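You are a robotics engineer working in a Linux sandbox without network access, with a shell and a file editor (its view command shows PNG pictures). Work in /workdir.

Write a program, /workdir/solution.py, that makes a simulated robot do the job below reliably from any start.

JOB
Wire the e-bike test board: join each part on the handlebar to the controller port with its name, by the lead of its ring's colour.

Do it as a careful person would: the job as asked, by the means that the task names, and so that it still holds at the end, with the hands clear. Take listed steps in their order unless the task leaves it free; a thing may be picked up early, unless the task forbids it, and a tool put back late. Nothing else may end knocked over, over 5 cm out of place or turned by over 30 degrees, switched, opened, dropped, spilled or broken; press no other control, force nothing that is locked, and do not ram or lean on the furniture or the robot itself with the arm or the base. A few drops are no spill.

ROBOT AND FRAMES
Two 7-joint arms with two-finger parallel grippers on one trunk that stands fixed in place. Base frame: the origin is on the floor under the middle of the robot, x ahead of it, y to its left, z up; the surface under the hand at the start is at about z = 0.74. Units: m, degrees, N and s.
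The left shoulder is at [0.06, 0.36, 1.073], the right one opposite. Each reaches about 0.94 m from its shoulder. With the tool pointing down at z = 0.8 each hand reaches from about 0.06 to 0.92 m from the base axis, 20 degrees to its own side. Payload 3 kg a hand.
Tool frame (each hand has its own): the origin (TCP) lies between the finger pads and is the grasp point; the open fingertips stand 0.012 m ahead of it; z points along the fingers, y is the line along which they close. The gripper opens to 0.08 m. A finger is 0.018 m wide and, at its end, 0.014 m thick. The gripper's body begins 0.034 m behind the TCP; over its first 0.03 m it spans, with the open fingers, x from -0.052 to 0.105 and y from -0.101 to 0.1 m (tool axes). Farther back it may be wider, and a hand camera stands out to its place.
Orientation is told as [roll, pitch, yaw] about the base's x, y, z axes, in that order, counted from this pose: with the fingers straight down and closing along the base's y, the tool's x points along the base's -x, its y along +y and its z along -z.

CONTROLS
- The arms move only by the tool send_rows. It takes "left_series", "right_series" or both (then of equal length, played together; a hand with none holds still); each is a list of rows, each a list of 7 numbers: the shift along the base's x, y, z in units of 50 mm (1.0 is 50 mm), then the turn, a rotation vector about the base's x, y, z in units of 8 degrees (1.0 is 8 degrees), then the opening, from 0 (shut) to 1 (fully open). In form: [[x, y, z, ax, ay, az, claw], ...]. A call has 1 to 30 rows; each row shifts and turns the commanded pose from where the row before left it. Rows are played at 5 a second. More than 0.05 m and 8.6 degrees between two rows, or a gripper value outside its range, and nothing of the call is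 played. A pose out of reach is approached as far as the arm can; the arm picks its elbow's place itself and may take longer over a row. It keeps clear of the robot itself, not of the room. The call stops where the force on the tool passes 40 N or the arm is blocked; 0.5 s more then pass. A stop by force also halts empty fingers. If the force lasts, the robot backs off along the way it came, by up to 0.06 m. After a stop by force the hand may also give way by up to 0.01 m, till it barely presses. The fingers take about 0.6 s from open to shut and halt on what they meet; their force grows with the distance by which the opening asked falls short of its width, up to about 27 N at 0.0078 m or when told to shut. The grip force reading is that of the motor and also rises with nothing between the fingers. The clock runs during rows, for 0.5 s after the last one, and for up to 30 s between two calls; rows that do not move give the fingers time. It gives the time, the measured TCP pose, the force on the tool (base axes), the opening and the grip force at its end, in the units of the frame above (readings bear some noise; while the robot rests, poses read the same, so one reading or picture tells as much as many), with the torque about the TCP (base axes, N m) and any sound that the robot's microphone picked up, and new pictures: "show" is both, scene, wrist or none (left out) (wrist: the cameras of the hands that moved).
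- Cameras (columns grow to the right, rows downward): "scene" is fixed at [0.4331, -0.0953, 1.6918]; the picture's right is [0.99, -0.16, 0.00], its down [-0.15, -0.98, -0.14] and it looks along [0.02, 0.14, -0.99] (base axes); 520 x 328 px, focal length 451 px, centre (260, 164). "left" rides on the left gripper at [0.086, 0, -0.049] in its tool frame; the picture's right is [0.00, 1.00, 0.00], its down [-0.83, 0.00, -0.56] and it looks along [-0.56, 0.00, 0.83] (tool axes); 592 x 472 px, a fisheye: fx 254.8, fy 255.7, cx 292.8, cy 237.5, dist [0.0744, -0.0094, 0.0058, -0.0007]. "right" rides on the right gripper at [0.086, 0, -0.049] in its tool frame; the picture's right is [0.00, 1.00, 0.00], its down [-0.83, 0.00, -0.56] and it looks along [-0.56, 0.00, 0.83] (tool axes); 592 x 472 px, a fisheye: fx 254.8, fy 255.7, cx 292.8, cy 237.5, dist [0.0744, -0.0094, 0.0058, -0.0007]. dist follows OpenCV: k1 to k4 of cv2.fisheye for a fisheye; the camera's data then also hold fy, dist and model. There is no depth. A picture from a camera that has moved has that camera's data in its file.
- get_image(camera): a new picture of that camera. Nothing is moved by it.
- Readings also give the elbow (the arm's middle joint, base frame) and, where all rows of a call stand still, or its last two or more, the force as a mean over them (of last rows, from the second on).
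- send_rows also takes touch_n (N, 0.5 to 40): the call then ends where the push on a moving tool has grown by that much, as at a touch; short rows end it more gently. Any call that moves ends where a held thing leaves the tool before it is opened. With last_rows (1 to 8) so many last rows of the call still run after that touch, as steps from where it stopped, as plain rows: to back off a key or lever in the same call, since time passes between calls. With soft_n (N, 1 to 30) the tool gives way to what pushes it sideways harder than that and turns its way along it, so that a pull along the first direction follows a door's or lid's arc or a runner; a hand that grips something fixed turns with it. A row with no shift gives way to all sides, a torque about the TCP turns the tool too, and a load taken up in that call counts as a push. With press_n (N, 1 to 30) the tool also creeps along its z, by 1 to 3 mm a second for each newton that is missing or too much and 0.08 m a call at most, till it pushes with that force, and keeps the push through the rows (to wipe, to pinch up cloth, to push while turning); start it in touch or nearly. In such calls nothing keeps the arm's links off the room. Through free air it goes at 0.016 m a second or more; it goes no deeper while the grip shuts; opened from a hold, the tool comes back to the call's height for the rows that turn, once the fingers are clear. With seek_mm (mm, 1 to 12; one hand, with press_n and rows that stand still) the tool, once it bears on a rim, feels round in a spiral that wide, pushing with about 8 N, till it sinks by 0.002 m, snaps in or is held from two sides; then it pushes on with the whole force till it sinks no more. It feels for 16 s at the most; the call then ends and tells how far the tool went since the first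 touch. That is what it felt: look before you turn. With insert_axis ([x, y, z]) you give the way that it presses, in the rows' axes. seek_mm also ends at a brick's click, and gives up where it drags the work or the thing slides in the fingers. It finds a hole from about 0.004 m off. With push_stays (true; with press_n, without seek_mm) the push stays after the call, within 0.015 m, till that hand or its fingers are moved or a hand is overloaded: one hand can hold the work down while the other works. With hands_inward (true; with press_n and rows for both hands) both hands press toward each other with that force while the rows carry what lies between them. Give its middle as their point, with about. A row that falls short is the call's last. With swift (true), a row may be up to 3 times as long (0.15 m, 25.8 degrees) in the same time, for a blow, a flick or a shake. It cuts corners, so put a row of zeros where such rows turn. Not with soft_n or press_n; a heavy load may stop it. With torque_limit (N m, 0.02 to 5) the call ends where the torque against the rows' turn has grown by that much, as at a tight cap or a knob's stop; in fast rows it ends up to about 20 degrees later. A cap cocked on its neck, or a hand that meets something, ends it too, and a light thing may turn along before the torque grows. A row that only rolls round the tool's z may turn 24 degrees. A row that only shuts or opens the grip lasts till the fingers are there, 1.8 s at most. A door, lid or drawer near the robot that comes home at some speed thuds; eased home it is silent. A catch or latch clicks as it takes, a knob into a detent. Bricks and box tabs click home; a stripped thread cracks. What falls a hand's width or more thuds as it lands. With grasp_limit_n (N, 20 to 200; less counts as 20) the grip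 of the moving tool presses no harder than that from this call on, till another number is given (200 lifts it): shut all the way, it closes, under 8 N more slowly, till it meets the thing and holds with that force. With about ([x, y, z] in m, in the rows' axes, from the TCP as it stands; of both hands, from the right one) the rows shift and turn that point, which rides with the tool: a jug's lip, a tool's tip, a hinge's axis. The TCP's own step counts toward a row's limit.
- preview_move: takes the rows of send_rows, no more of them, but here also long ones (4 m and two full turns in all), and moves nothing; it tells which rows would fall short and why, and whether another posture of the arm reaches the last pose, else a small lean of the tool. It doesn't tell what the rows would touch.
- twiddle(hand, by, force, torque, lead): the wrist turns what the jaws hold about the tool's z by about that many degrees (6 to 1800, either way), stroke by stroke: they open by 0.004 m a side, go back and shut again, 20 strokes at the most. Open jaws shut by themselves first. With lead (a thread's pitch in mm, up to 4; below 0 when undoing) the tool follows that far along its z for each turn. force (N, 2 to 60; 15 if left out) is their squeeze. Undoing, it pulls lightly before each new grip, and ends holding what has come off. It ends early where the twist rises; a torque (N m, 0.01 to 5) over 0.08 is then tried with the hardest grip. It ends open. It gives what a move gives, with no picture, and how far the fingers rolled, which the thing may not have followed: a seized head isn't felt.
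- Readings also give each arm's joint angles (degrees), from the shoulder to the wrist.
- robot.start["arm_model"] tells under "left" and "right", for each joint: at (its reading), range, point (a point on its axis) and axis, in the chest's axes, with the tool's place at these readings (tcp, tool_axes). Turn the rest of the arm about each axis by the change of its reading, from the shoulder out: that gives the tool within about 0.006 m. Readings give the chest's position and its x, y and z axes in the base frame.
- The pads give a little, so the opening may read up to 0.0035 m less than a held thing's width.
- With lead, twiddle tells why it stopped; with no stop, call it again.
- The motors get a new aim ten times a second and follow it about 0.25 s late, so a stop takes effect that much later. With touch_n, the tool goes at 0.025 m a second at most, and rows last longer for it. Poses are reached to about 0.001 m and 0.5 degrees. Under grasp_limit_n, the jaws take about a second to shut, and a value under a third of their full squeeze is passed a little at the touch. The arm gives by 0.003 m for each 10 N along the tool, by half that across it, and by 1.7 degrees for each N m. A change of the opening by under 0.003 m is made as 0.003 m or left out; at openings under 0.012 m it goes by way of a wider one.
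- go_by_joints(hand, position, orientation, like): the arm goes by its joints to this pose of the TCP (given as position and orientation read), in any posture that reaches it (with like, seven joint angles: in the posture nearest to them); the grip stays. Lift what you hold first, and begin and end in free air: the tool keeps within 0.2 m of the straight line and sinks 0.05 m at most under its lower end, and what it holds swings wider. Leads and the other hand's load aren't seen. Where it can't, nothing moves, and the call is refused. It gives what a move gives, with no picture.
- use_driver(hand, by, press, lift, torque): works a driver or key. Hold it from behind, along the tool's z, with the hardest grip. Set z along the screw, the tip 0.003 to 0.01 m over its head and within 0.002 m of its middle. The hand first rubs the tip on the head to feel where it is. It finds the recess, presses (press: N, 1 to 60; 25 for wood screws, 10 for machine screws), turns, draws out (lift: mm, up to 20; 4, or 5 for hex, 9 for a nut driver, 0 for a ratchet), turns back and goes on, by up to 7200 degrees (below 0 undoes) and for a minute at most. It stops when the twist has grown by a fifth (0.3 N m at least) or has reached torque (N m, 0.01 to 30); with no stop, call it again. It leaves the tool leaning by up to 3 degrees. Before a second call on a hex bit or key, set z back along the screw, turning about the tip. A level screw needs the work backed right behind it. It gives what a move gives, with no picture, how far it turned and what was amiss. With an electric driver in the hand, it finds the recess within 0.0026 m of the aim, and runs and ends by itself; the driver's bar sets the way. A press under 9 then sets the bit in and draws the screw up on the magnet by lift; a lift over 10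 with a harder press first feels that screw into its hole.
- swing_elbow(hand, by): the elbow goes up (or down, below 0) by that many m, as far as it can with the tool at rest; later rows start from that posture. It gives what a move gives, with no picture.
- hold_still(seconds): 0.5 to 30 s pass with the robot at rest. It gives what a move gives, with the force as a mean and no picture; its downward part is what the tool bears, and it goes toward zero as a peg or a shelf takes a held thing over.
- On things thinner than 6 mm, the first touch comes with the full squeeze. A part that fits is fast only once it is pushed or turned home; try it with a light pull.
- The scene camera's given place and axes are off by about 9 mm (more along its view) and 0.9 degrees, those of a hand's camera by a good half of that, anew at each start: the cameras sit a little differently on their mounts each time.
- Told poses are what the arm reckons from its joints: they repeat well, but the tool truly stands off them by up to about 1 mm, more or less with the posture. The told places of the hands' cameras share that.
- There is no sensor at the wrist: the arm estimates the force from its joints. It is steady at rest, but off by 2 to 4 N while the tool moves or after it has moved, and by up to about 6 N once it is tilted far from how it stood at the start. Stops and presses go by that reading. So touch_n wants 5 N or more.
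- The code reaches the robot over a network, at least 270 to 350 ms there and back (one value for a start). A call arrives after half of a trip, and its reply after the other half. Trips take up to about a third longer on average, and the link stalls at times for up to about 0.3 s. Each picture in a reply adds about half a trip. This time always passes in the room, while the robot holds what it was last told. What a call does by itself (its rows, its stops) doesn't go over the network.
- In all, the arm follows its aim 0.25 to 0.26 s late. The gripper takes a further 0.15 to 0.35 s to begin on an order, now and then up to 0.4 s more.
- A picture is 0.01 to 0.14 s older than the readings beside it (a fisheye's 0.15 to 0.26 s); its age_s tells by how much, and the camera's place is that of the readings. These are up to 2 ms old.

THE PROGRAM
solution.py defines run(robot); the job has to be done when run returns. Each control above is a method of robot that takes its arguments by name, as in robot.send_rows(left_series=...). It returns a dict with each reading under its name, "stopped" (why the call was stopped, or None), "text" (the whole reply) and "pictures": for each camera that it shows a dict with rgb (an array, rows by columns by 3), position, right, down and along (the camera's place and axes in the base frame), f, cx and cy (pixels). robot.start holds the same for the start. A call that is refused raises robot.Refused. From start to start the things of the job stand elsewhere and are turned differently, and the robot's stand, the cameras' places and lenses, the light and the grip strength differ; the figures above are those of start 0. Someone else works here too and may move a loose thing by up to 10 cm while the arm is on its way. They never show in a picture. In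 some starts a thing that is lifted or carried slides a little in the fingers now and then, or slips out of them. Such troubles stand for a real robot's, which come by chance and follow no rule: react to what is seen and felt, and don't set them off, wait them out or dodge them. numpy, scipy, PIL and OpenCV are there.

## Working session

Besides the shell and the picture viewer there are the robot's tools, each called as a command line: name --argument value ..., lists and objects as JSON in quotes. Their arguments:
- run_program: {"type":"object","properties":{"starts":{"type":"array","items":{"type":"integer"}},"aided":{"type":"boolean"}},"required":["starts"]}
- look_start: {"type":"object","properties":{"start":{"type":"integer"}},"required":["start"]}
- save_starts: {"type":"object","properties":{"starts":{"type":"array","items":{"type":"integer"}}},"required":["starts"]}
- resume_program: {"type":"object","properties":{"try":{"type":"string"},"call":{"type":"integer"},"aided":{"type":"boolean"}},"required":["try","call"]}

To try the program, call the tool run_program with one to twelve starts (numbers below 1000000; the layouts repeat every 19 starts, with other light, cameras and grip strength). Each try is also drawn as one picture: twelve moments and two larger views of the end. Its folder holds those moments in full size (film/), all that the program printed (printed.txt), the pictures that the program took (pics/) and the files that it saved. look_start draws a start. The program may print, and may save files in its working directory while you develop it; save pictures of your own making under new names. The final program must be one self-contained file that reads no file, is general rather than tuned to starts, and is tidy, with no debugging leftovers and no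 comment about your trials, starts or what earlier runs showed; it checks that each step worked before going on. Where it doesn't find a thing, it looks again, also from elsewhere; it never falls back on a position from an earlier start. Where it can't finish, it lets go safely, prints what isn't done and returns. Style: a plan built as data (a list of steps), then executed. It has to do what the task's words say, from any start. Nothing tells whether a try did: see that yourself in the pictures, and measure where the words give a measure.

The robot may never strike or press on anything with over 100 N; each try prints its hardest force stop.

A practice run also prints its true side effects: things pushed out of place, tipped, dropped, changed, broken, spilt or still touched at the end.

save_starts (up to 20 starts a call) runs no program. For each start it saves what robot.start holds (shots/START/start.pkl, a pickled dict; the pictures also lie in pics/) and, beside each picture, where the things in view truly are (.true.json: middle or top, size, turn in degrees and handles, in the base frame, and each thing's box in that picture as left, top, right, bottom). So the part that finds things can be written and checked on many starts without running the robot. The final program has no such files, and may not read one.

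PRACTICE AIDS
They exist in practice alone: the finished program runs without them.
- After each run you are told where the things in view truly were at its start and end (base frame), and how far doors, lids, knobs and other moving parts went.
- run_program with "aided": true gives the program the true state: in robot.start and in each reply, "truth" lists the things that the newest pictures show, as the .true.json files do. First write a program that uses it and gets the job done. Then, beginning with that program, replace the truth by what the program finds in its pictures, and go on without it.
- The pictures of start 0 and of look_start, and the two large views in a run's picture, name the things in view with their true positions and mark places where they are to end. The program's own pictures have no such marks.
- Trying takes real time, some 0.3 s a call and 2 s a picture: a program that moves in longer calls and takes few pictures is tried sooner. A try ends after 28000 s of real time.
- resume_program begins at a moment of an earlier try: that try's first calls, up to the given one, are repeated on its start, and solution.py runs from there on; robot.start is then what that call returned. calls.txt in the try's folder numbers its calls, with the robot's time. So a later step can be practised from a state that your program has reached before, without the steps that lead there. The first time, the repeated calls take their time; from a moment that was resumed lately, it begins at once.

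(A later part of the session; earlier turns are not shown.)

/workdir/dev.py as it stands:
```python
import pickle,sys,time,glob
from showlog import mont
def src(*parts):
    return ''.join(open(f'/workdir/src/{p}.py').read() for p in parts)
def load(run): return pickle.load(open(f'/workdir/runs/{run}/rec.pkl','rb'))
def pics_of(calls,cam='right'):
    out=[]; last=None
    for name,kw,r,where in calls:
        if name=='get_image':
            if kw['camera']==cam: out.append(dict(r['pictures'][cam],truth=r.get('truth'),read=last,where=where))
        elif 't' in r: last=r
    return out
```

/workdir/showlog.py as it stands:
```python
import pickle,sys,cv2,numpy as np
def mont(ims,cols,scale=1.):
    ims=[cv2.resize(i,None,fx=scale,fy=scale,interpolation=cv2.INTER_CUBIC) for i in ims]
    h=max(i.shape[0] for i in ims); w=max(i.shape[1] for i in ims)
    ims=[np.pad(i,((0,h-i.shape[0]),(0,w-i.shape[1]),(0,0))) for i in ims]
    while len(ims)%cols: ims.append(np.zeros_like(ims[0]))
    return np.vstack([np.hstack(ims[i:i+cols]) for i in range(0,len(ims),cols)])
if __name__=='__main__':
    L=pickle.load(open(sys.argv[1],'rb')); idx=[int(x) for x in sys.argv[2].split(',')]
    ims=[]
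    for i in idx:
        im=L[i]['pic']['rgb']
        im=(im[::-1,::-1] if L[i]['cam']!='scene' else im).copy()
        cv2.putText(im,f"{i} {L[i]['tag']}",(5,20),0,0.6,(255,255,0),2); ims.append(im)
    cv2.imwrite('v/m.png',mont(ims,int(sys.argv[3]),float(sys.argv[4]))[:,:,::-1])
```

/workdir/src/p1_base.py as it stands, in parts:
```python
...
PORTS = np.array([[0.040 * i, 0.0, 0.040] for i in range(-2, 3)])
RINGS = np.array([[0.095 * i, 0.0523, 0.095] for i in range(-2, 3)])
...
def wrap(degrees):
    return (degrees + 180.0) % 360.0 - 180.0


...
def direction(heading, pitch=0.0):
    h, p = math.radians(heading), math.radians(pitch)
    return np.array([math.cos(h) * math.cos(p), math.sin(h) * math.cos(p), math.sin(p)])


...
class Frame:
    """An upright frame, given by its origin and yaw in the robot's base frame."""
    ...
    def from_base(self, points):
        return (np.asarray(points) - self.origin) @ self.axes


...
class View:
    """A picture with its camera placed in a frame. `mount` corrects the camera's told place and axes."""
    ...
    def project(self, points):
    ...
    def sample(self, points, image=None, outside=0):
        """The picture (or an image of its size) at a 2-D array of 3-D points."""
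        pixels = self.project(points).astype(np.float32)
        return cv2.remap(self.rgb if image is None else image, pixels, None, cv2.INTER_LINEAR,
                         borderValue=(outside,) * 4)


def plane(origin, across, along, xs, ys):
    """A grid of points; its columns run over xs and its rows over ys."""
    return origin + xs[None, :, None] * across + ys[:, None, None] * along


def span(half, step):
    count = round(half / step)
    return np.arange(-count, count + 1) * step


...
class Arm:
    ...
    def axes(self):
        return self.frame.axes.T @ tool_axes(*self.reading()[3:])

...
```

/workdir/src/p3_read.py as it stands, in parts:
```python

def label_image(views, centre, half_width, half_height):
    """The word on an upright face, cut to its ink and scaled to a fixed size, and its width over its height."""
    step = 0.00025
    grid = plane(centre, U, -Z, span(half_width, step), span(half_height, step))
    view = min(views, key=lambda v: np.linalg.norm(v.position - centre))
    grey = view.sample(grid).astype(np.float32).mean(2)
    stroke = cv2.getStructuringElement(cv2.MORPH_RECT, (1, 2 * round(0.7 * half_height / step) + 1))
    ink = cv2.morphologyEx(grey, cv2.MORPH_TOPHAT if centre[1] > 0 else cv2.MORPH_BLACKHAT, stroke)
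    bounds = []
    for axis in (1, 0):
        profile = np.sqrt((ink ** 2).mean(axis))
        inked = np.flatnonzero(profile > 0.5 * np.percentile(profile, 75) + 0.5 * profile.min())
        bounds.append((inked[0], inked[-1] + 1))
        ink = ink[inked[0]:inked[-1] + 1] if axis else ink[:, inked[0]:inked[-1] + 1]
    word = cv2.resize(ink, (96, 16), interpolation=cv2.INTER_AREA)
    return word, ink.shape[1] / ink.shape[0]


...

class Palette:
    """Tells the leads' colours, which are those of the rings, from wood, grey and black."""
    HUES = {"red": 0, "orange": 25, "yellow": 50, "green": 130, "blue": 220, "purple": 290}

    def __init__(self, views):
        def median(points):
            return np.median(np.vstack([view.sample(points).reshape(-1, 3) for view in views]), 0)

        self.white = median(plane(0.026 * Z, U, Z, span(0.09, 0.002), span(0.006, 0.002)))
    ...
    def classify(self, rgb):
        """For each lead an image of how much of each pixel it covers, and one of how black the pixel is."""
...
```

View /workdir/v/w.png

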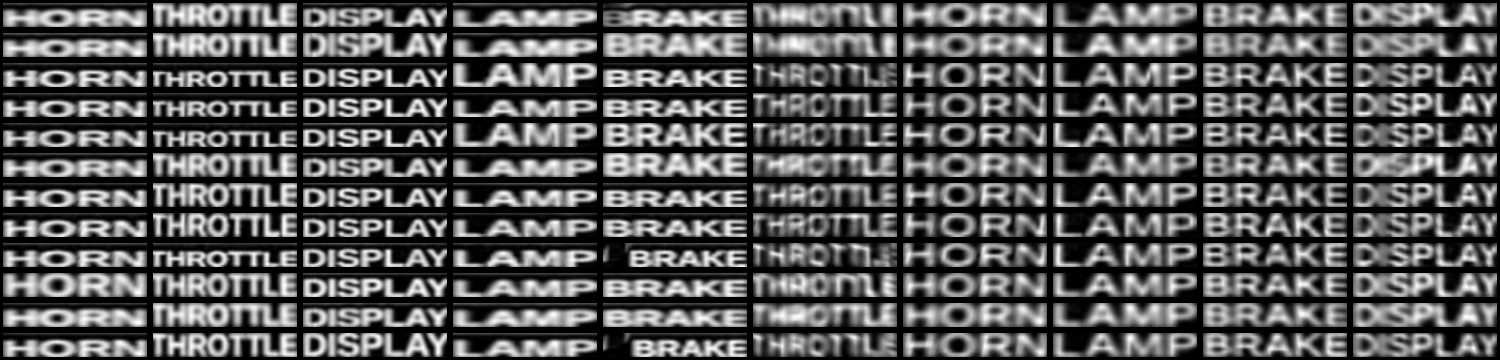

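View /workdir/v/m.png

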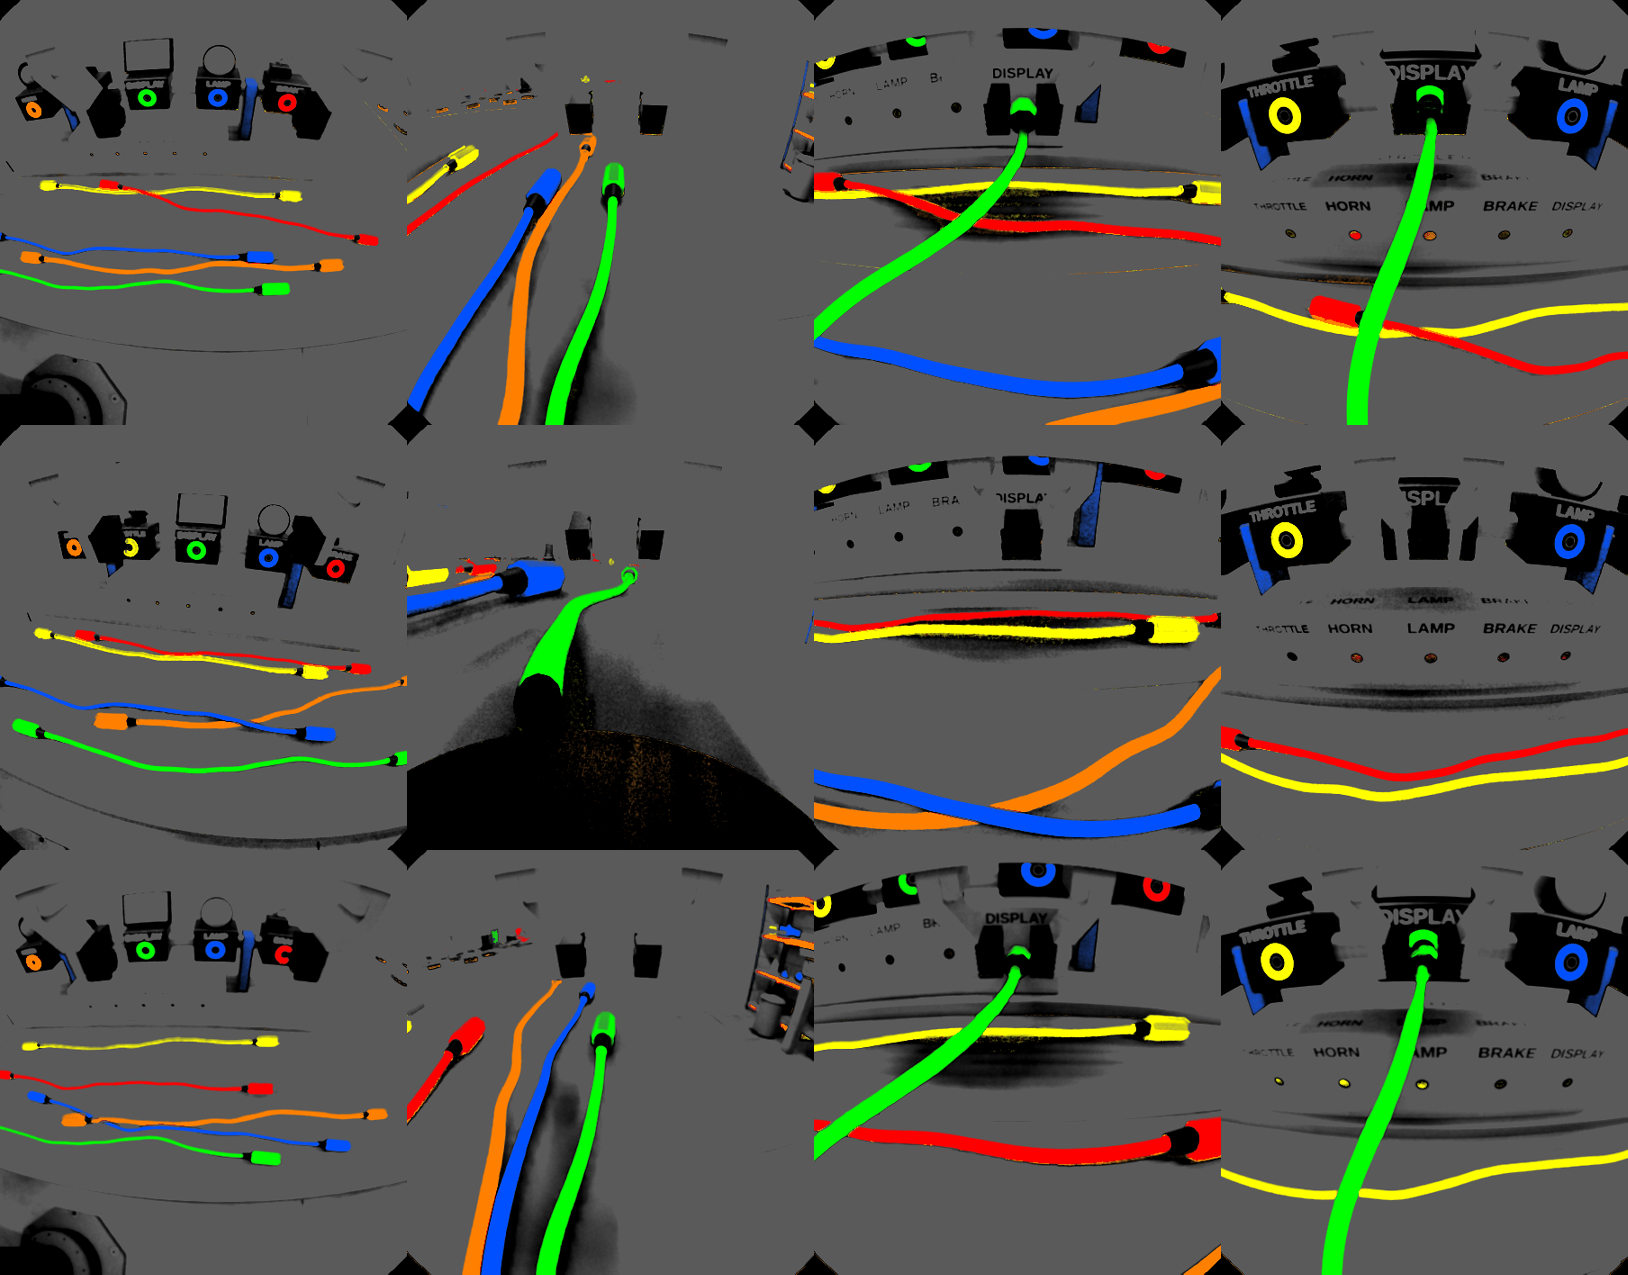

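```bash
cd /workdir && python - <<'E'
s=open('src/p3_read.py').read()
a=s.index('def label_image'); b=s.index('class Palette')
s=s[:a]+'''def inked_stretch(profile, gap):
    """The slice of a profile that holds its strongest run of ink; gaps shorter than `gap` are bridged."""
    inked = profile > 0.5 * (np.percentile(profile, 75) + profile.min())
    runs, count = ndimage.label(ndimage.binary_closing(np.pad(inked, gap), np.ones(gap))[gap:-gap])
    if not count:
        return slice(None)
    return ndimage.find_objects(runs)[np.argmax(ndimage.sum(profile, runs, range(1, count + 1)))][0]


def word_image(view, centre, half_width, half_height, ink_sign):
    """The word on an upright face, cut to its ink and scaled to a fixed size, and its width over its height."""
    step = 0.00025
    grey = view.sample(plane(centre, U, -Z, span(half_width, step), span(half_height, step))).mean(2)
    ink = ndimage.white_tophat(ink_sign * grey, size=(round(1.4 * half_height / step), round(half_height / step)))
    ink = ink[inked_stretch(ink.std(1), 2)]
    ink = ink[:, inked_stretch(np.sqrt((ink ** 2).mean(0)), 12)]
    word = cv2.resize(ink.astype(np.float32), (96, 16), interpolation=cv2.INTER_AREA)
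    return cv2.GaussianBlur(word, (0, 0), 1.5), ink.shape[1] / ink.shape[0]


def match_names(views):
    """For each part the index of the port that bears the same word, and how clearly this beats any swap."""
    parts = [[word_image(view, ring + 0.0185 * Z, 0.0275, 0.007, 1) for view in views] for ring in RINGS]
    ports = [[word_image(view, port + 0.018 * Z, 0.0195, 0.0055, -1) for view in views] for port in PORTS]

    def likeness(part, port):
        shape = cv2.matchTemplate(part[0][1:-1, 2:-2], port[0], cv2.TM_CCOEFF_NORMED).max()
        return shape - 0.5 * abs(math.log(part[1] / port[1]))

    table = np.array([[max(likeness(a, b) for a in part for b in port) for port in ports] for part in parts])
    order = optimize.linear_sum_assignment(-table)[1]
    chosen = table[:, order]
    gain = chosen.diagonal()[:, None] + chosen.diagonal() - chosen - chosen.T
    return order, gain[~np.eye(len(order), dtype=bool)].min()


'''+s[b:]
open('src/p3_read.py','w').write(s)
E
cat > t_read.py <<'E'
from dev import *
exec(src('p1_base','p2_board','p3_read'))
np.set_printoptions(suppress=True,precision=2,linewidth=220)
cal=pickle.load(open('cal7.pkl','rb'))
ims=[]
for s in range(12):
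    st,c=load(f'007_start{s}'); P=pics_of(c); o,y,m=cal[s]; f=Frame(o,y)
    V=[View(p,f,m) for p in P]
    print(s,match_names(V[1:4]))
    if s in(0,2,8,10):
        ims+=[V[j].rgb[::-1,::-1][r0:r0+100,c0:c0+100] for j,r0,c0 in ((7,185,250),(9,85,250),(11,85,250),(12,60,250))]
        tr=[t for t in P[5]['truth'] if t['name']=='yellow plug']; c=max([f.from_base(t['centre']) for t in tr],key=lambda c:c[0]); x,y=V[5].project(c).astype(int)
        ims.append(cv2.resize(V[5].rgb[y-25:y+25,x-25:x+25][::-1,::-1],(100,100),interpolation=cv2.INTER_CUBIC))
cv2.imwrite('v/m.png',np.clip(mont(ims,5,3)[:,:,::-1]*1.4,0,255))
E
python t_read.py
```

```text
0 (array([1, 0, 4, 2, 3]), np.float32(1.0041739))
1 (array([1, 0, 4, 2, 3]), np.float32(0.8213))
2 (array([1, 0, 4, 2, 3]), np.float32(1.335032))
3 (array([1, 0, 4, 2, 3]), np.float32(1.4543581))
4 (array([1, 0, 4, 2, 3]), np.float32(1.430393))
5 (array([1, 0, 4, 2, 3]), np.float32(1.1641073))
6 (array([1, 0, 4, 2, 3]), np.float32(1.2701511))
7 (array([1, 0, 4, 2, 3]), np.float32(1.4208081))
8 (array([1, 0, 4, 2, 3]), np.float32(1.301672))
9 (array([1, 0, 4, 2, 3]), np.float32(1.3017623))
10 (array([1, 0, 4, 2, 3]), np.float32(1.0812807))
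11 (array([1, 0, 4, 2, 3]), np.float32(1.2169639))[ WARN:0@3.050] global loadsave.cpp:1063 imwrite_ Unsupported depth image for selected encoder is fallbacked to CV_8U.
```

View /workdir/v/m.png

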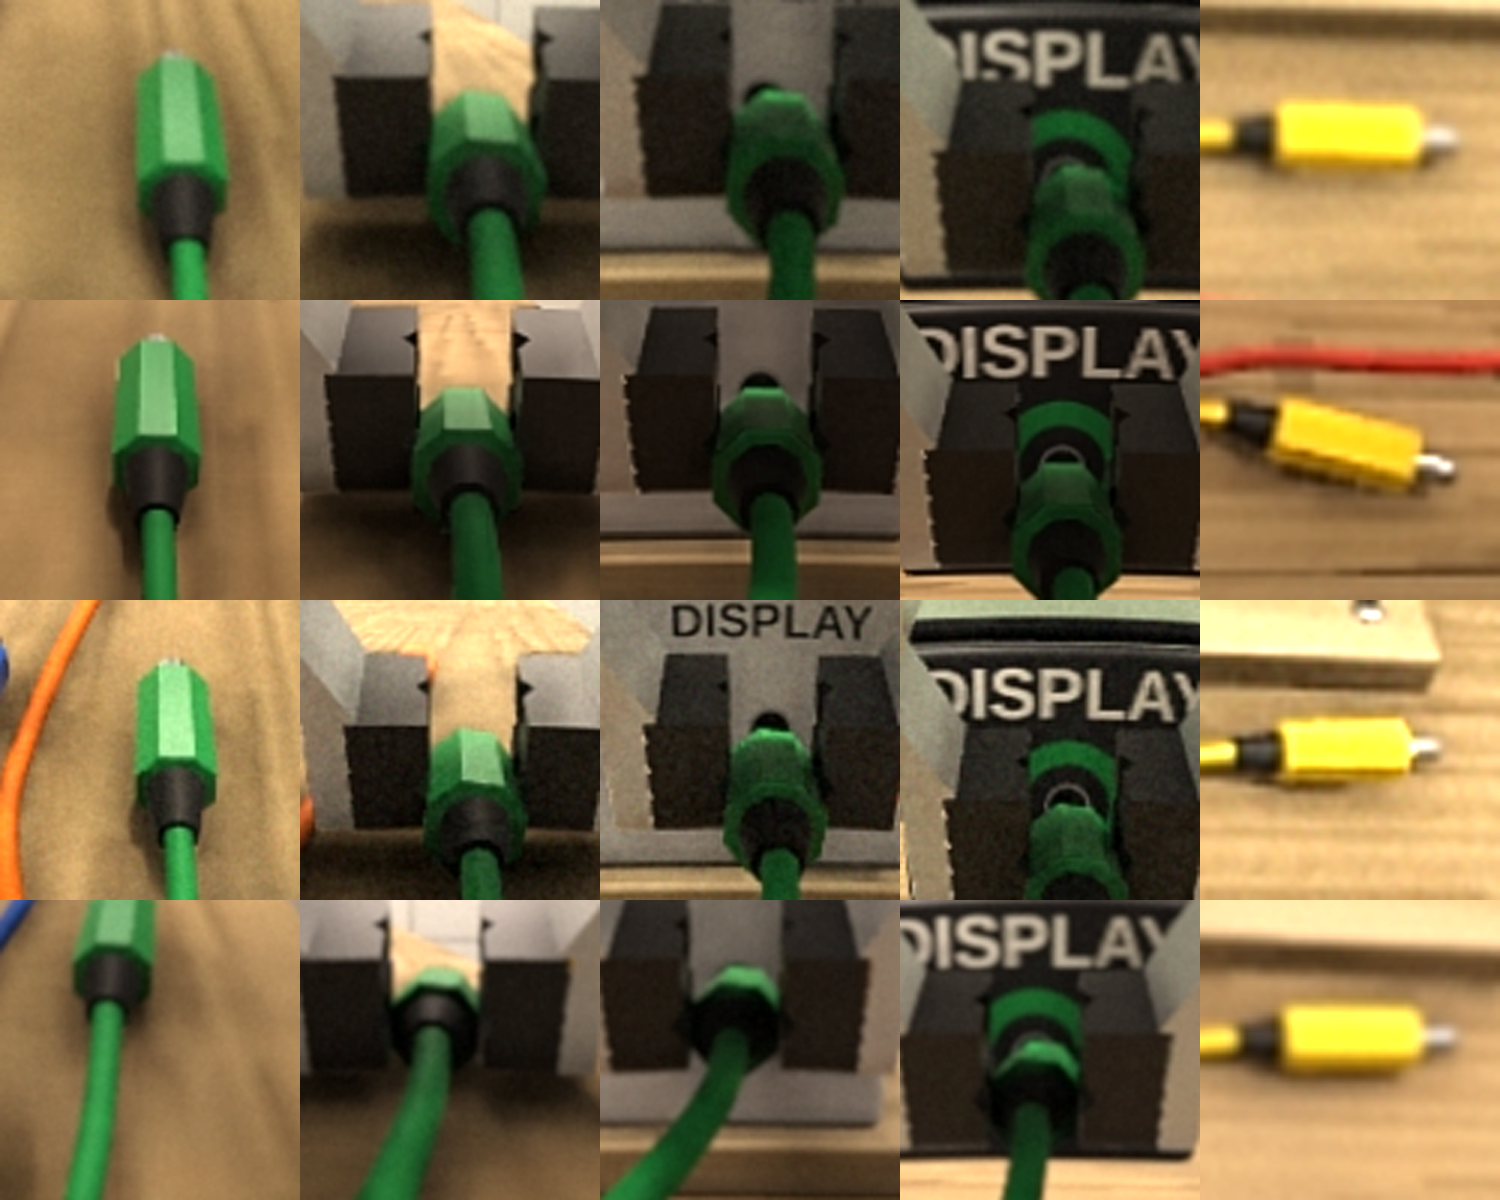

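```bash
cd /workdir && cat > src/p4_leads.py <<'E'


# ------------------------------------------------------------------------------------------------ leads

BODY_HALF, BODY_RADIUS, BOOT_LENGTH, PIN_LENGTH = 0.014, 0.0065, 0.010, 0.010


def box_corners(low, high):
    return np.array([[x, y, z] for x in (low[0], high[0]) for y in (low[1], high[1]) for z in (low[2], high[2])])


def finger_boxes(width):
    """The pads and the fingers behind them, as (low, high) corners in the tool frame."""
    inner = width / 2
    right = [((-0.009, inner, -0.012), (0.009, inner + 0.014, 0.012)),
             ((-0.010, inner + 0.004, -0.022), (0.010, inner + 0.021, -0.012)),
             ((-0.011, inner + 0.008, -0.036), (0.011, inner + 0.027, -0.022))]
    return right + [((low[0], -high[1], low[2]), (high[0], -low[1], high[2])) for low, high in right]


class Look(View):
    """A hand camera's view with its pixels sorted: the leads' colours, black, and what the hand itself hides."""

    def __init__(self, picture, frame, mount, palette, tcp, axes, width):
        super().__init__(picture, frame, mount)
        self.covers, self.black = palette.classify(self.rgb)
        self.coloured = np.sum(self.covers, 0)
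        hidden = (ndimage.maximum_filter(self.rgb.max(2), 9) < 14).astype(np.uint8)
        palm = [((-0.03, y, -0.07), (0.03, y + 0.02, -0.033)) for y in np.arange(-0.11, 0.1, 0.02)]
        for box in finger_boxes(width) + palm:
            outline = cv2.convexHull(self.project(tcp + box_corners(*box) @ axes.T).round().astype(np.int32))
            cv2.fillConvexPoly(hidden, outline, 1)
        self.hidden = hidden.astype(bool)


@dataclass
class Plug:
    lead: int
    centre: np.ndarray
    heading: float
    pitch: float = 0.0
    score: float = 0.0

    @property
    def axis(self):
        return direction(self.heading, self.pitch)

    def section(self, *rings):
        """Points on circles round the axis, each given as (distance ahead of the centre, radius)."""
        side = direction(self.heading + 90)
        angles = np.arange(12)[:, None] * (math.pi / 6)
        circle = np.cos(angles) * side + np.sin(angles) * np.cross(self.axis, side)
        return np.vstack([self.centre + ahead * self.axis + radius * circle for ahead, radius in rings])

    def body(self):
        return self.section((-BODY_HALF, BODY_RADIUS + 0.0003), (BODY_HALF, BODY_RADIUS + 0.0003))

    def boot(self):
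        return self.section((-BODY_HALF, 0.005), (-BODY_HALF - BOOT_LENGTH, 0.003))

    def cable(self):
        return self.section((-BODY_HALF - BOOT_LENGTH, 0.0026), (-BODY_HALF - BOOT_LENGTH - 0.016, 0.0055))


def outline_distance(corners, pixels):
    """How far pixels lie outside (above zero) the convex outline of some corners."""
    hull = cv2.convexHull(corners.astype(np.float32), returnPoints=False)[:, 0]
    edges = corners[np.roll(hull, -1)] - corners[hull]
    normals = np.c_[edges[:, 1], -edges[:, 0]] / np.maximum(np.linalg.norm(edges, axis=1), 1e-9)[:, None]
    return (normals @ pixels.T - (normals * corners[hull]).sum(1)[:, None]).max(0)


class Patch:
    """The pixels of one look round a plug, for comparing them with its silhouette."""

    def __init__(self, look, plug, margin):
        self.look = look
        self.scale = look.focal[0] / np.linalg.norm(plug.centre - look.position)
        reach = BODY_HALF + BOOT_LENGTH
        corners = look.project(plug.section((-reach, BODY_RADIUS), (reach, BODY_RADIUS)))
        low = np.maximum(corners.min(0) - margin * self.scale, 0).astype(int)
        high = np.minimum(corners.max(0) + margin * self.scale, look.black.shape[::-1]).astype(int)
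        stride = max(1, round(self.scale * 0.0006))
        pixels = np.mgrid[low[0]:max(low[0], high[0]):stride, low[1]:max(low[1], high[1]):stride].reshape(2, -1).T
        pixels = pixels[outline_distance(corners, pixels) < margin * self.scale]
        at = (pixels[:, 1], pixels[:, 0])
        self.pixels, self.cover, self.black = pixels.astype(float), look.covers[plug.lead][at], look.black[at]
        self.weight = (1 - look.coloured[at] + self.cover) * np.maximum(~look.hidden[at], self.cover)
        self.softness = 0.45 + 0.00015 * self.scale
        self.unit = stride / (self.scale * 0.001)

    def silhouettes(self, plug):
        """How much of each pixel the body, the boot and the first bit of cable cover."""
        body, boot, cable = (0.5 - 0.5 * np.tanh(outline_distance(self.look.project(part), self.pixels) / (2 * self.softness))
                             for part in (plug.body(), plug.boot(), plug.cable()))
        if plug.axis @ (plug.centre - BODY_HALF * plug.axis - self.look.position) > 0:
            return body * (1 - boot) * (1 - cable), boot * (1 - cable), cable
        return body, boot * (1 - body), cable * (1 - boot) * (1 - body)

    def residuals(self, plug):
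        body, boot, cable = self.silhouettes(plug)
        colour = body + cable * self.cover - self.cover
        return (np.stack([colour, 0.8 * boot * (1 - self.black)]) * self.weight * math.sqrt(self.unit)).ravel()

    def evidence(self, plug):
        """Sums of (agreement, area) for the body being coloured, its surroundings not, and the boot being black."""
        body, boot, cable = self.silhouettes(plug)
        near = outline_distance(self.look.project(plug.body()), self.pixels) < 0.004 * self.scale
        areas = np.stack([body, near * (1 - body - boot - cable).clip(0), boot]) * self.weight * self.unit ** 2
        return np.c_[(areas * [self.cover, 1 - self.cover, self.black]).sum(1), areas.sum(1)]


def fit_plug(looks, start, spread=(0.01, 0.01, 0.01, 30.0, 15.0), margin=0.006):
    """Refine a plug's pose on its silhouettes.

    `spread` tells how far the pose may plausibly be from `start`: along the plug, sideways, up, in heading and pitch.
    """
    patches = [patch for patch in (Patch(look, start, margin) for look in looks) if len(patch.pixels) > 30]
    if not patches:
        return Plug(start.lead, start.centre, start.heading, start.pitch)
    side = direction(start.heading + 90)
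    basis = np.array([start.axis, side, np.cross(start.axis, side)])
    steps = np.array([0.001, 0.001, 0.001, 3.0, 3.0])

    def posed(x):
        x = x * steps
        return Plug(start.lead, start.centre + x[:3] @ basis, start.heading + x[3], start.pitch + x[4])

    def residuals(x):
        return np.concatenate([patch.residuals(posed(x)) for patch in patches] + [1.5 * x * steps / spread])

    x, now, damping = np.zeros(5), residuals(np.zeros(5)), 1.0
    for _ in range(14):
        slope = np.stack([(residuals(x + 0.15 * nudge) - now) / 0.15 for nudge in np.eye(5)], 1)
        change = -np.linalg.solve(slope.T @ slope + damping * np.eye(5), slope.T @ now)
        tries = [(residuals(x + stride * change), stride) for stride in (1.0, 2.5)]
        after, stride = min(tries, key=lambda t: t[0] @ t[0])
        if after @ after < now @ now:
            x, now = x + stride * change, after
        else:
            damping *= 8
        if np.abs(change).max() < 0.03:
            break
    plug = posed(x)
    plug.score = plug_score(patches, plug)
    return plug


def plug_score(patches, plug):
    """Near 1 where the pictures show a plug in this pose; a bare cable stays under about 0.5."""
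    agreement, area = sum(patch.evidence(plug) for patch in patches).T
    body, around, boot = agreement / (area + 5.0)
    return body + around - 1 - 0.5 * (1 - boot)


def carve(looks, lead_count):
    """For each lead the points that all looks agree to be of its colour, and how thick it appears there."""
    step = 0.003
    voxels = np.mgrid[-0.33:0.5:step, -0.29:0.056:step, 0.002:0.125:step].reshape(3, -1).T.astype(np.float32)
    possible = np.full(len(voxels), 2 ** lead_count - 1, np.uint8)
    sightings = []
    for look in looks:
        masks = [(cover > 0.5).astype(np.uint8) for cover in look.covers]
        seen = sum(cv2.dilate(mask, np.ones((3, 3))) << lead for lead, mask in enumerate(masks))
        allowed = np.where(look.hidden | (look.coloured > 0.5), 255, seen).astype(np.uint8)
        pixels = look.project(voxels).round().astype(np.int32) + 1
        at = (pixels[:, 1].clip(0, seen.shape[0] + 1), pixels[:, 0].clip(0, seen.shape[1] + 1))
        possible &= np.pad(allowed, 1, constant_values=255)[at]
        keep = possible > 0
        voxels, possible = voxels[keep], possible[keep]
        sightings.append((look, masks, np.pad(seen, 1)))
    clouds = []
    for lead in range(lead_count):
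        points = voxels[possible >> lead & 1 > 0]
        votes, radii = np.zeros(len(points)), np.zeros(len(points))
        for look, masks, seen in sightings:
            pixels = look.project(points).round().astype(np.int32) + 1
            at = (pixels[:, 1].clip(0, seen.shape[0] - 1), pixels[:, 0].clip(0, seen.shape[1] - 1))
            votes += seen[at] >> lead & 1
            depth = np.pad(cv2.distanceTransform(masks[lead], cv2.DIST_L2, 5), 1)[at]
            radii += depth * np.linalg.norm(points - look.position, axis=1) / look.focal[0]
        sure = votes >= max(2, len(looks) - 1)
        clouds.append((points[sure].astype(float), radii[sure] / votes[sure]))
    return clouds


def find_plugs(looks, lead, points, radii, wanted):
    """Up to `wanted` plugs of a lead, found by fitting the thickest places of its cloud."""
    plugs, open_ = [], radii > 0.0038
    for _ in range(wanted + 3):
        if len(plugs) == wanted or not open_.any():
            break
        peak = points[np.argmax(radii * open_)]
        lump = open_ & (np.linalg.norm(points - peak, axis=1) < 0.026)
        open_ &= ~lump
        weights = (radii[lump] - 0.0035) ** 2
        centre = np.average(points[lump], 0, weights)
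        patches = [Patch(look, Plug(lead, centre, 0.0), 0.02) for look in looks]
        patches = [patch for patch in patches if len(patch.pixels)]
        guesses = [Plug(lead, centre, heading, pitch) for heading in range(-180, 180, 20)
                   for pitch in ((0,) if centre[2] < 0.022 else (0, -45))]
        guess = max(guesses, key=lambda plug: plug_score(patches, plug))
        fits = [fit_plug(looks, plug) for plug in (guess, Plug(lead, centre, guess.heading + 180, -guess.pitch))]
        plug = fit_plug(looks, max(fits, key=lambda plug: plug.score))
        if plug.score > 0.5 and all(np.linalg.norm(plug.centre - other.centre) > 0.012 for other in plugs):
            plug.heading = wrap(plug.heading)
            plugs.append(plug)
    return plugs
E
cat >> dev.py <<'E'
def look_of(G,p,f,m,pal):
    r=p['read']; o=r['right_orientation']
    return G['Look'](p,f,m,pal,f.from_base(r['right_position']),f.axes.T@G['tool_axes'](o[2],-o[1],o[0]),r['right_gripper_width'])
def true_plugs(truth,f,name):
    return [(f.from_base(t['centre']),t['yaw']+90-f.yaw,t['tilt']-90) for t in truth if t['name']==name+' plug']
E
cat > t_plugs.py <<'E'
from dev import *
exec(src('p1_base','p2_board','p3_read','p4_leads'))
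np.set_printoptions(suppress=True,precision=1,linewidth=220)
cal=pickle.load(open('cal7.pkl','rb'))
ims=[]; E=[]
for s in range(12):
    st,c=load(f'007_start{s}'); P=pics_of(c); o,y,m=cal[s]; f=Frame(o,y)
    pal=Palette([View(p,f,m) for p in P[1:4]])
    t0=time.time(); L=[look_of(globals(),p,f,m,pal) for p in P[4:7]]; t1=time.time()
    cl=carve(L,5); t2=time.time(); es=[]
    im=np.zeros((350,830,3),np.uint8); col=np.array([[255,128,0],[255,255,0],[0,255,0],[0,80,255],[255,0,0]])
    for k in range(5):
        pts,rad=cl[k]
        for q in pts[np.argsort(pts[:,2])]: cv2.circle(im,(int((q[0]+0.33)*1000),int((0.056-q[1])*1000)),1,tuple(map(int,col[k]*(1 if q[2]<0.016 else 0.4))),-1)
        pl=find_plugs(L,k,pts,rad,2); T=true_plugs(P[6]['truth'],f,pal.names[k])
        if len(pl)<2: print(s,pal.names[k],'missing',len(pl))
        for p in pl:
            t=min(T,key=lambda t:np.linalg.norm(t[0]-p.centre)); e=np.r_[(p.centre-t[0])*1e3,wrap(p.heading-t[1]),p.pitch-t[2],p.score*100]; es.append(e)
            if np.abs(e[:3]).max()>3 or abs(e[3])>6 or abs(e[4])>8 or p.score<0.65: print(s,pal.names[k],p.centre*1e3,e)
    es=np.array(es); E.append(es); print(s,'mean',es.mean(0),'sd',es.std(0),'t',np.array([t1-t0,t2-t1,time.time()-t2]))
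    if s in(2,4,7,11): ims.append(im)
cv2.imwrite('v/m.png',mont(ims,2)[:,:,::-1])
E
python t_plugs.py
```

```text
0 orange missing 0
0 yellow missing 0
0 green missing 0
0 blue missing 0
0 red missing 0
0 mean nan sd nan t [ 0.4  0.3 10.1]
1 orange missing 0
1 yellow missing 0
1 green missing 0
1 blue missing 0
1 red missing 0
1 mean nan sd nan t [0.3 0.3 7.4]
2 orange missing 0
2 yellow missing 0
2 green missing 1
2 green [ 212.4 -181.2    5.4] [-1.  -0.3 -1.3 -0.4 -2.3 50.9]
2 blue missing 1
2 blue [ 149.5 -119.7    5.8] [-1.  -0.3 -1.   0.4 -0.  51.4]
2 red missing 0
2 mean [-1.  -0.3 -1.2 -0.  -1.2 51.1] sd [0.  0.  0.2 0.4 1.1 0.2] t [0.3 0.3 5.5]
3 orange missing 0
3 yellow missing 0
3 green missing 1
3 green [ 156.3 -165.3    5.7] [-1.1  0.5  0.1  0.1 -1.6 50.9]
3 blue missing 1
3 blue [ 143.3 -128.8    5.4] [-1.4  0.2 -0.2  1.2 -2.1 55.5]
3 red missing 1
3 red [-52.4 -27.6   5.9] [ 0.3  0.2 -0.7 -0.3  1.9 50. ]
3 mean [-0.7  0.3 -0.2  0.3 -0.6 52.1] sd [0.7 0.1 0.3 0.6 1.8 2.4] t [0.3 0.3 9.5]
4 orange missing 0
4 yellow missing 0
4 green missing 1
4 green [ 166.2 -198.7    5.7] [-2.3 -2.  -0.7 -0.4 -1.6 56.7]
4 blue missing 1
4 blue [ 157.1 -117.2    5.6] [-2.  -1.8 -0.8  0.6 -1.3 52.5]
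4 red missing 0
4 mean [-2.2 -1.9 -0.7  0.1 -1.5 54.6] sd [0.1 0.1 0.  0.5 0.1 2.1] t [0.4 0.4 7.7]
5 orange missing 0
5 yellow missing 0
5 green missing 0
5 blue missing 0
5 red missing 0
5 mean nan sd nan t [0.4 0.3 5.4]
6 orange missing 0
6 yellow missing 0
6 green missing 1
6 green [ 165.3 -194.9    4.3] [-0.6  0.2 -1.4  0.1 -0.5 51. ]
6 blue missing 0
6 red missing 0
6 mean [-0.6  0.2 -1.4  0.1 -0.5 51. ] sd [0. 0. 0. 0. 0. 0.] t [0.3 0.3 4.8]
7 orange missing 0
7 yellow missing 0
7 green [ 235.9 -164.7    5.5] [-0.8 -1.1 -1.6  0.  -0.3 58.8]
7 green [-118.8 -182.9    5.6] [-0.6 -1.1 -1.6 -0.2 -1.6 52.5]
7 blue [-209.3 -143.3    6.2] [-0.5 -1.2 -0.9 -0.4 -2.6 53.2]
7 blue [ 144.8 -137.3    5.4] [-1.4 -0.7 -2.7  0.5 -1.2 57.7]
7 red missing 0
7 mean [-0.8 -1.  -1.7 -0.  -1.4 55.5] sd [0.3 0.2 0.6 0.3 0.8 2.7] t [0.3 0.7 5.2]
8 orange missing 0
8 yellow missing 0
8 green missing 0
8 blue missing 1
8 blue [ 150.4 -128.8    6.3] [-1.6 -1.  -0.3 -0.1  0.3 52.3]
8 red missing 0
8 mean [-1.6 -1.  -0.3 -0.1  0.3 52.3] sd [0. 0. 0. 0. 0. 0.] t [0.3 0.3 5.2]
9 orange missing 0
9 yellow missing 0
9 green missing 0
9 blue missing 1
9 blue [ 192.4 -128.6    4.5] [ 1.  -0.2 -0.9  0.5 -2.5 50.3]
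9 red missing 0
9 mean [ 1.  -0.2 -0.9  0.5 -2.5 50.3] sd [0. 0. 0. 0. 0. 0.] t [0.3 0.2 6.9]
10 orange missing 0
10 yellow missing 0
10 green missing 0
10 blue missing 0
10 red missing 0
10 mean nan sd nan t [0.3 0.3 6.2]
11 orange missing 0
11 yellow missing 0
11 green missing 0
11 blue missing 0
11 red missing 0
11 mean nan sd nan t [0.3 0.3 4.6]/workdir/t_plugs.py:20: RuntimeWarning: Mean of empty slice.
  es=np.array(es); E.append(es); print(s,'mean',es.mean(0),'sd',es.std(0),'t',np.array([t1-t0,t2-t1,time.time()-t2]))
numpy/_core/_methods.py:144: RuntimeWarning: invalid value encountered in scalar divide
  ret = ret.dtype.type(ret / rcount)
numpy/_core/_methods.py:222: RuntimeWarning: Degrees of freedom <= 0 for slice
  ret = _var(a, axis=axis, dtype=dtype, out=out, ddof=ddof,
numpy/_core/_methods.py:180: RuntimeWarning: invalid value encountered in divide
  arrmean = um.true_divide(arrmean, div, out=arrmean,
numpy/_core/_methods.py:214: RuntimeWarning: invalid value encountered in scalar divide
  ret = ret.dtype.type(ret / rcount)
```

View /workdir/v/m.png

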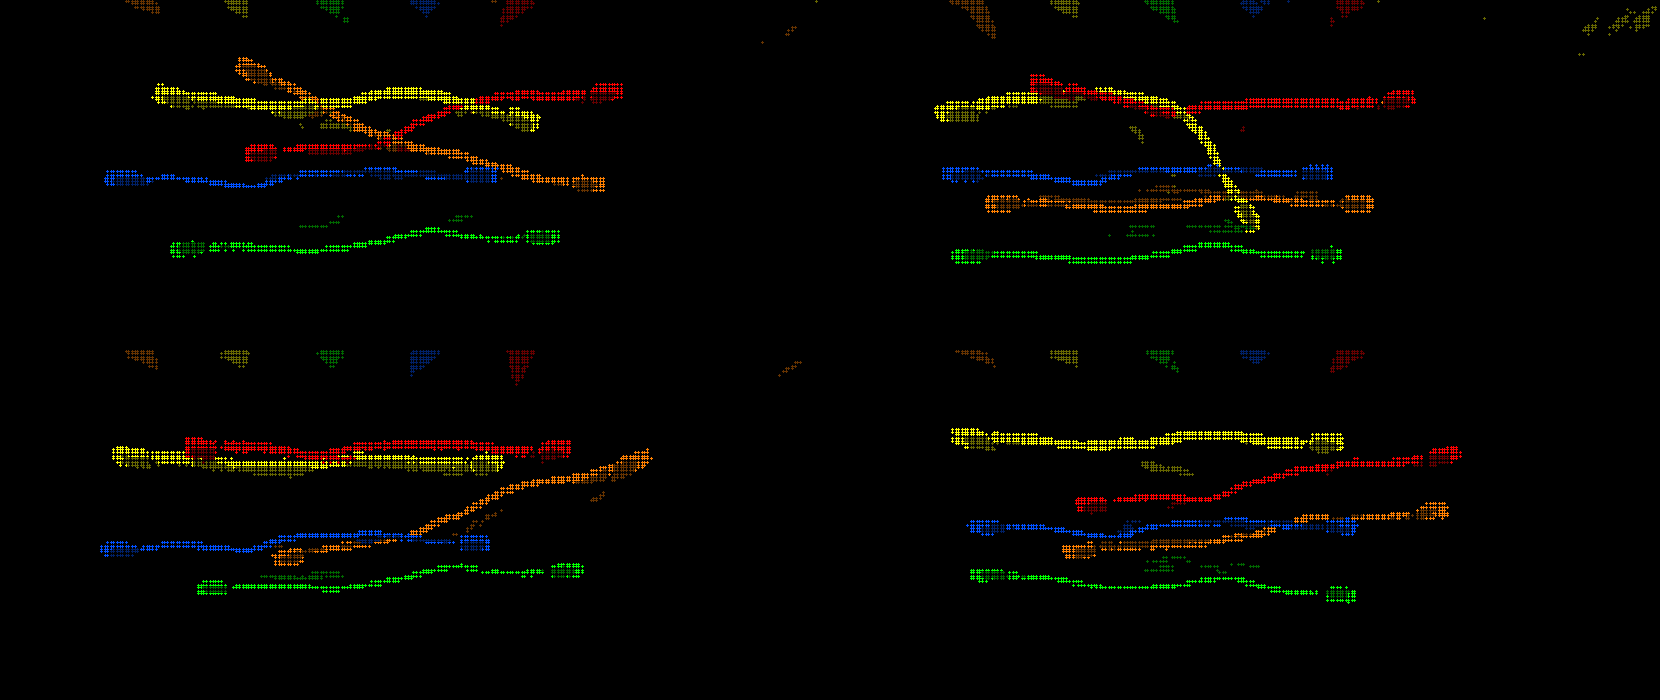

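```bash
cd /workdir && python - <<'E'
s=open('src/p4_leads.py').read()
s=s.replace('''        near = outline_distance(self.look.project(plug.body()), self.pixels) < 0.004 * self.scale
        areas = np.stack([body, near * (1 - body - boot - cable).clip(0), boot]) * self.weight * self.unit ** 2
''','''        near = abs(outline_distance(self.look.project(plug.body()), self.pixels) / self.scale - 0.004) < 0.0018
        areas = np.stack([body > 0.7, near & (boot + cable < 0.15), boot > 0.6]) * self.weight * self.unit ** 2
''')
s=s.replace("return body + around - 1 - 0.5 * (1 - boot)","plug.parts=(body,around,boot)\n    return body + around - 1 - 0.5 * (1 - boot)")
open('src/p4_leads.py','w').write(s)
E
cat > t_score.py <<'E'
from dev import *
exec(src('p1_base','p2_board','p3_read','p4_leads'))
np.set_printoptions(suppress=True,precision=2,linewidth=220)
cal=pickle.load(open('cal7.pkl','rb')); rng=np.random.default_rng(0)
R={}; ims=[]
for s in (0,1,2,4,7,10):
    st,c=load(f'007_start{s}'); P=pics_of(c); o,y,m=cal[s]; f=Frame(o,y)
    pal=Palette([View(p,f,m) for p in P[1:4]]); L=[look_of(globals(),p,f,m,pal) for p in P[4:7]]; cl=carve(L,5)
    for k in range(5):
        T=true_plugs(P[6]['truth'],f,pal.names[k]); pts,rad=cl[k]
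        for t in T:
            p=fit_plug(L,Plug(k,*t)); R.setdefault((pal.names[k],'true'),[]).append([*p.parts,p.score,rad[np.linalg.norm(pts-t[0],axis=1)<0.012].max()*1e3])
            p=fit_plug(L,Plug(k,t[0],t[1]+180)); R.setdefault((pal.names[k],'flip'),[]).append([*p.parts,p.score,0])
        far=np.min([np.linalg.norm(pts-t[0],axis=1) for t in T],0)>0.045; q=pts[np.argmax(rad*far)]
        p=fit_plug(L,Plug(k,q,0)); R.setdefault((pal.names[k],'cable'),[]).append([*p.parts,p.score,(rad*far).max()*1e3])
        if s in(1,2) and k<3:
            t=max(T,key=lambda t:t[0][0]); p=fit_plug(L,Plug(k,*t)); lk=L[0]; x,y=lk.project(p.centre).astype(int)
            for im in (lk.rgb,np.dstack([lk.covers[k],lk.black,lk.black*0])*255):
                im=cv2.resize(im[y-16:y+16,x-26:x+26].astype(np.uint8),None,fx=8,fy=8,interpolation=cv2.INTER_NEAREST)
                for part in(p.body(),p.boot()): cv2.polylines(im,[cv2.convexHull(((lk.project(part)-[x-26,y-16]+0.5)*8).astype(np.int32))],True,(255,255,255))
                ims.append(im)
for k,v in R.items(): v=np.array(v); print(k,'min',v.min(0),'max',v.max(0))
cv2.imwrite('v/m.png',mont(ims,4)[:,:,::-1])
E
python t_score.py
```

```text
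('orange', 'true') min [0.75 0.99 0.21 0.45 3.7 ] max [0.98 1.   0.6  0.77 8.47]
('orange', 'flip') min [0.73 0.94 0.   0.2  0.  ] max [0.94 0.99 0.23 0.5  0.  ]
('orange', 'cable') min [ 0.39  0.91  0.   -0.17  3.88] max [0.77 0.98 0.78 0.45 4.8 ]
('yellow', 'true') min [0.92 0.99 0.15 0.51 7.4 ] max [0.97 0.99 0.62 0.77 9.03]
('yellow', 'flip') min [0.89 0.93 0.   0.33 0.  ] max [0.96 0.99 0.01 0.45 0.  ]
('yellow', 'cable') min [ 0.44  0.87  0.   -0.13  3.48] max [0.72 0.98 0.88 0.52 4.55]
('green', 'true') min [0.86 0.99 0.48 0.65 6.62] max [0.96 1.   0.81 0.82 7.43]
('green', 'flip') min [0.78 0.95 0.   0.26 0.  ] max [0.91 0.99 0.06 0.41 0.  ]
('green', 'cable') min [ 0.17  0.91  0.25 -0.3   3.47] max [0.66 0.98 0.96 0.57 4.12]
('blue', 'true') min [0.85 0.99 0.52 0.61 5.91] max [0.94 1.   0.78 0.81 7.45]
('blue', 'flip') min [0.83 0.95 0.   0.31 0.  ] max [0.9  0.99 0.02 0.41 0.  ]
('blue', 'cable') min [0.54 0.86 0.81 0.42 3.34] max [0.68 0.96 0.96 0.55 4.02]
('red', 'true') min [0.86 0.99 0.32 0.52 6.49] max [0.99 1.   0.62 0.78 7.35]
('red', 'flip') min [0.83 0.95 0.   0.29 0.  ] max [0.95 0.99 0.05 0.42 0.  ]
('red', 'cable') min [0.64 0.89 0.49 0.44 4.03] max [0.74 0.96 0.93 0.58 4.36]
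```

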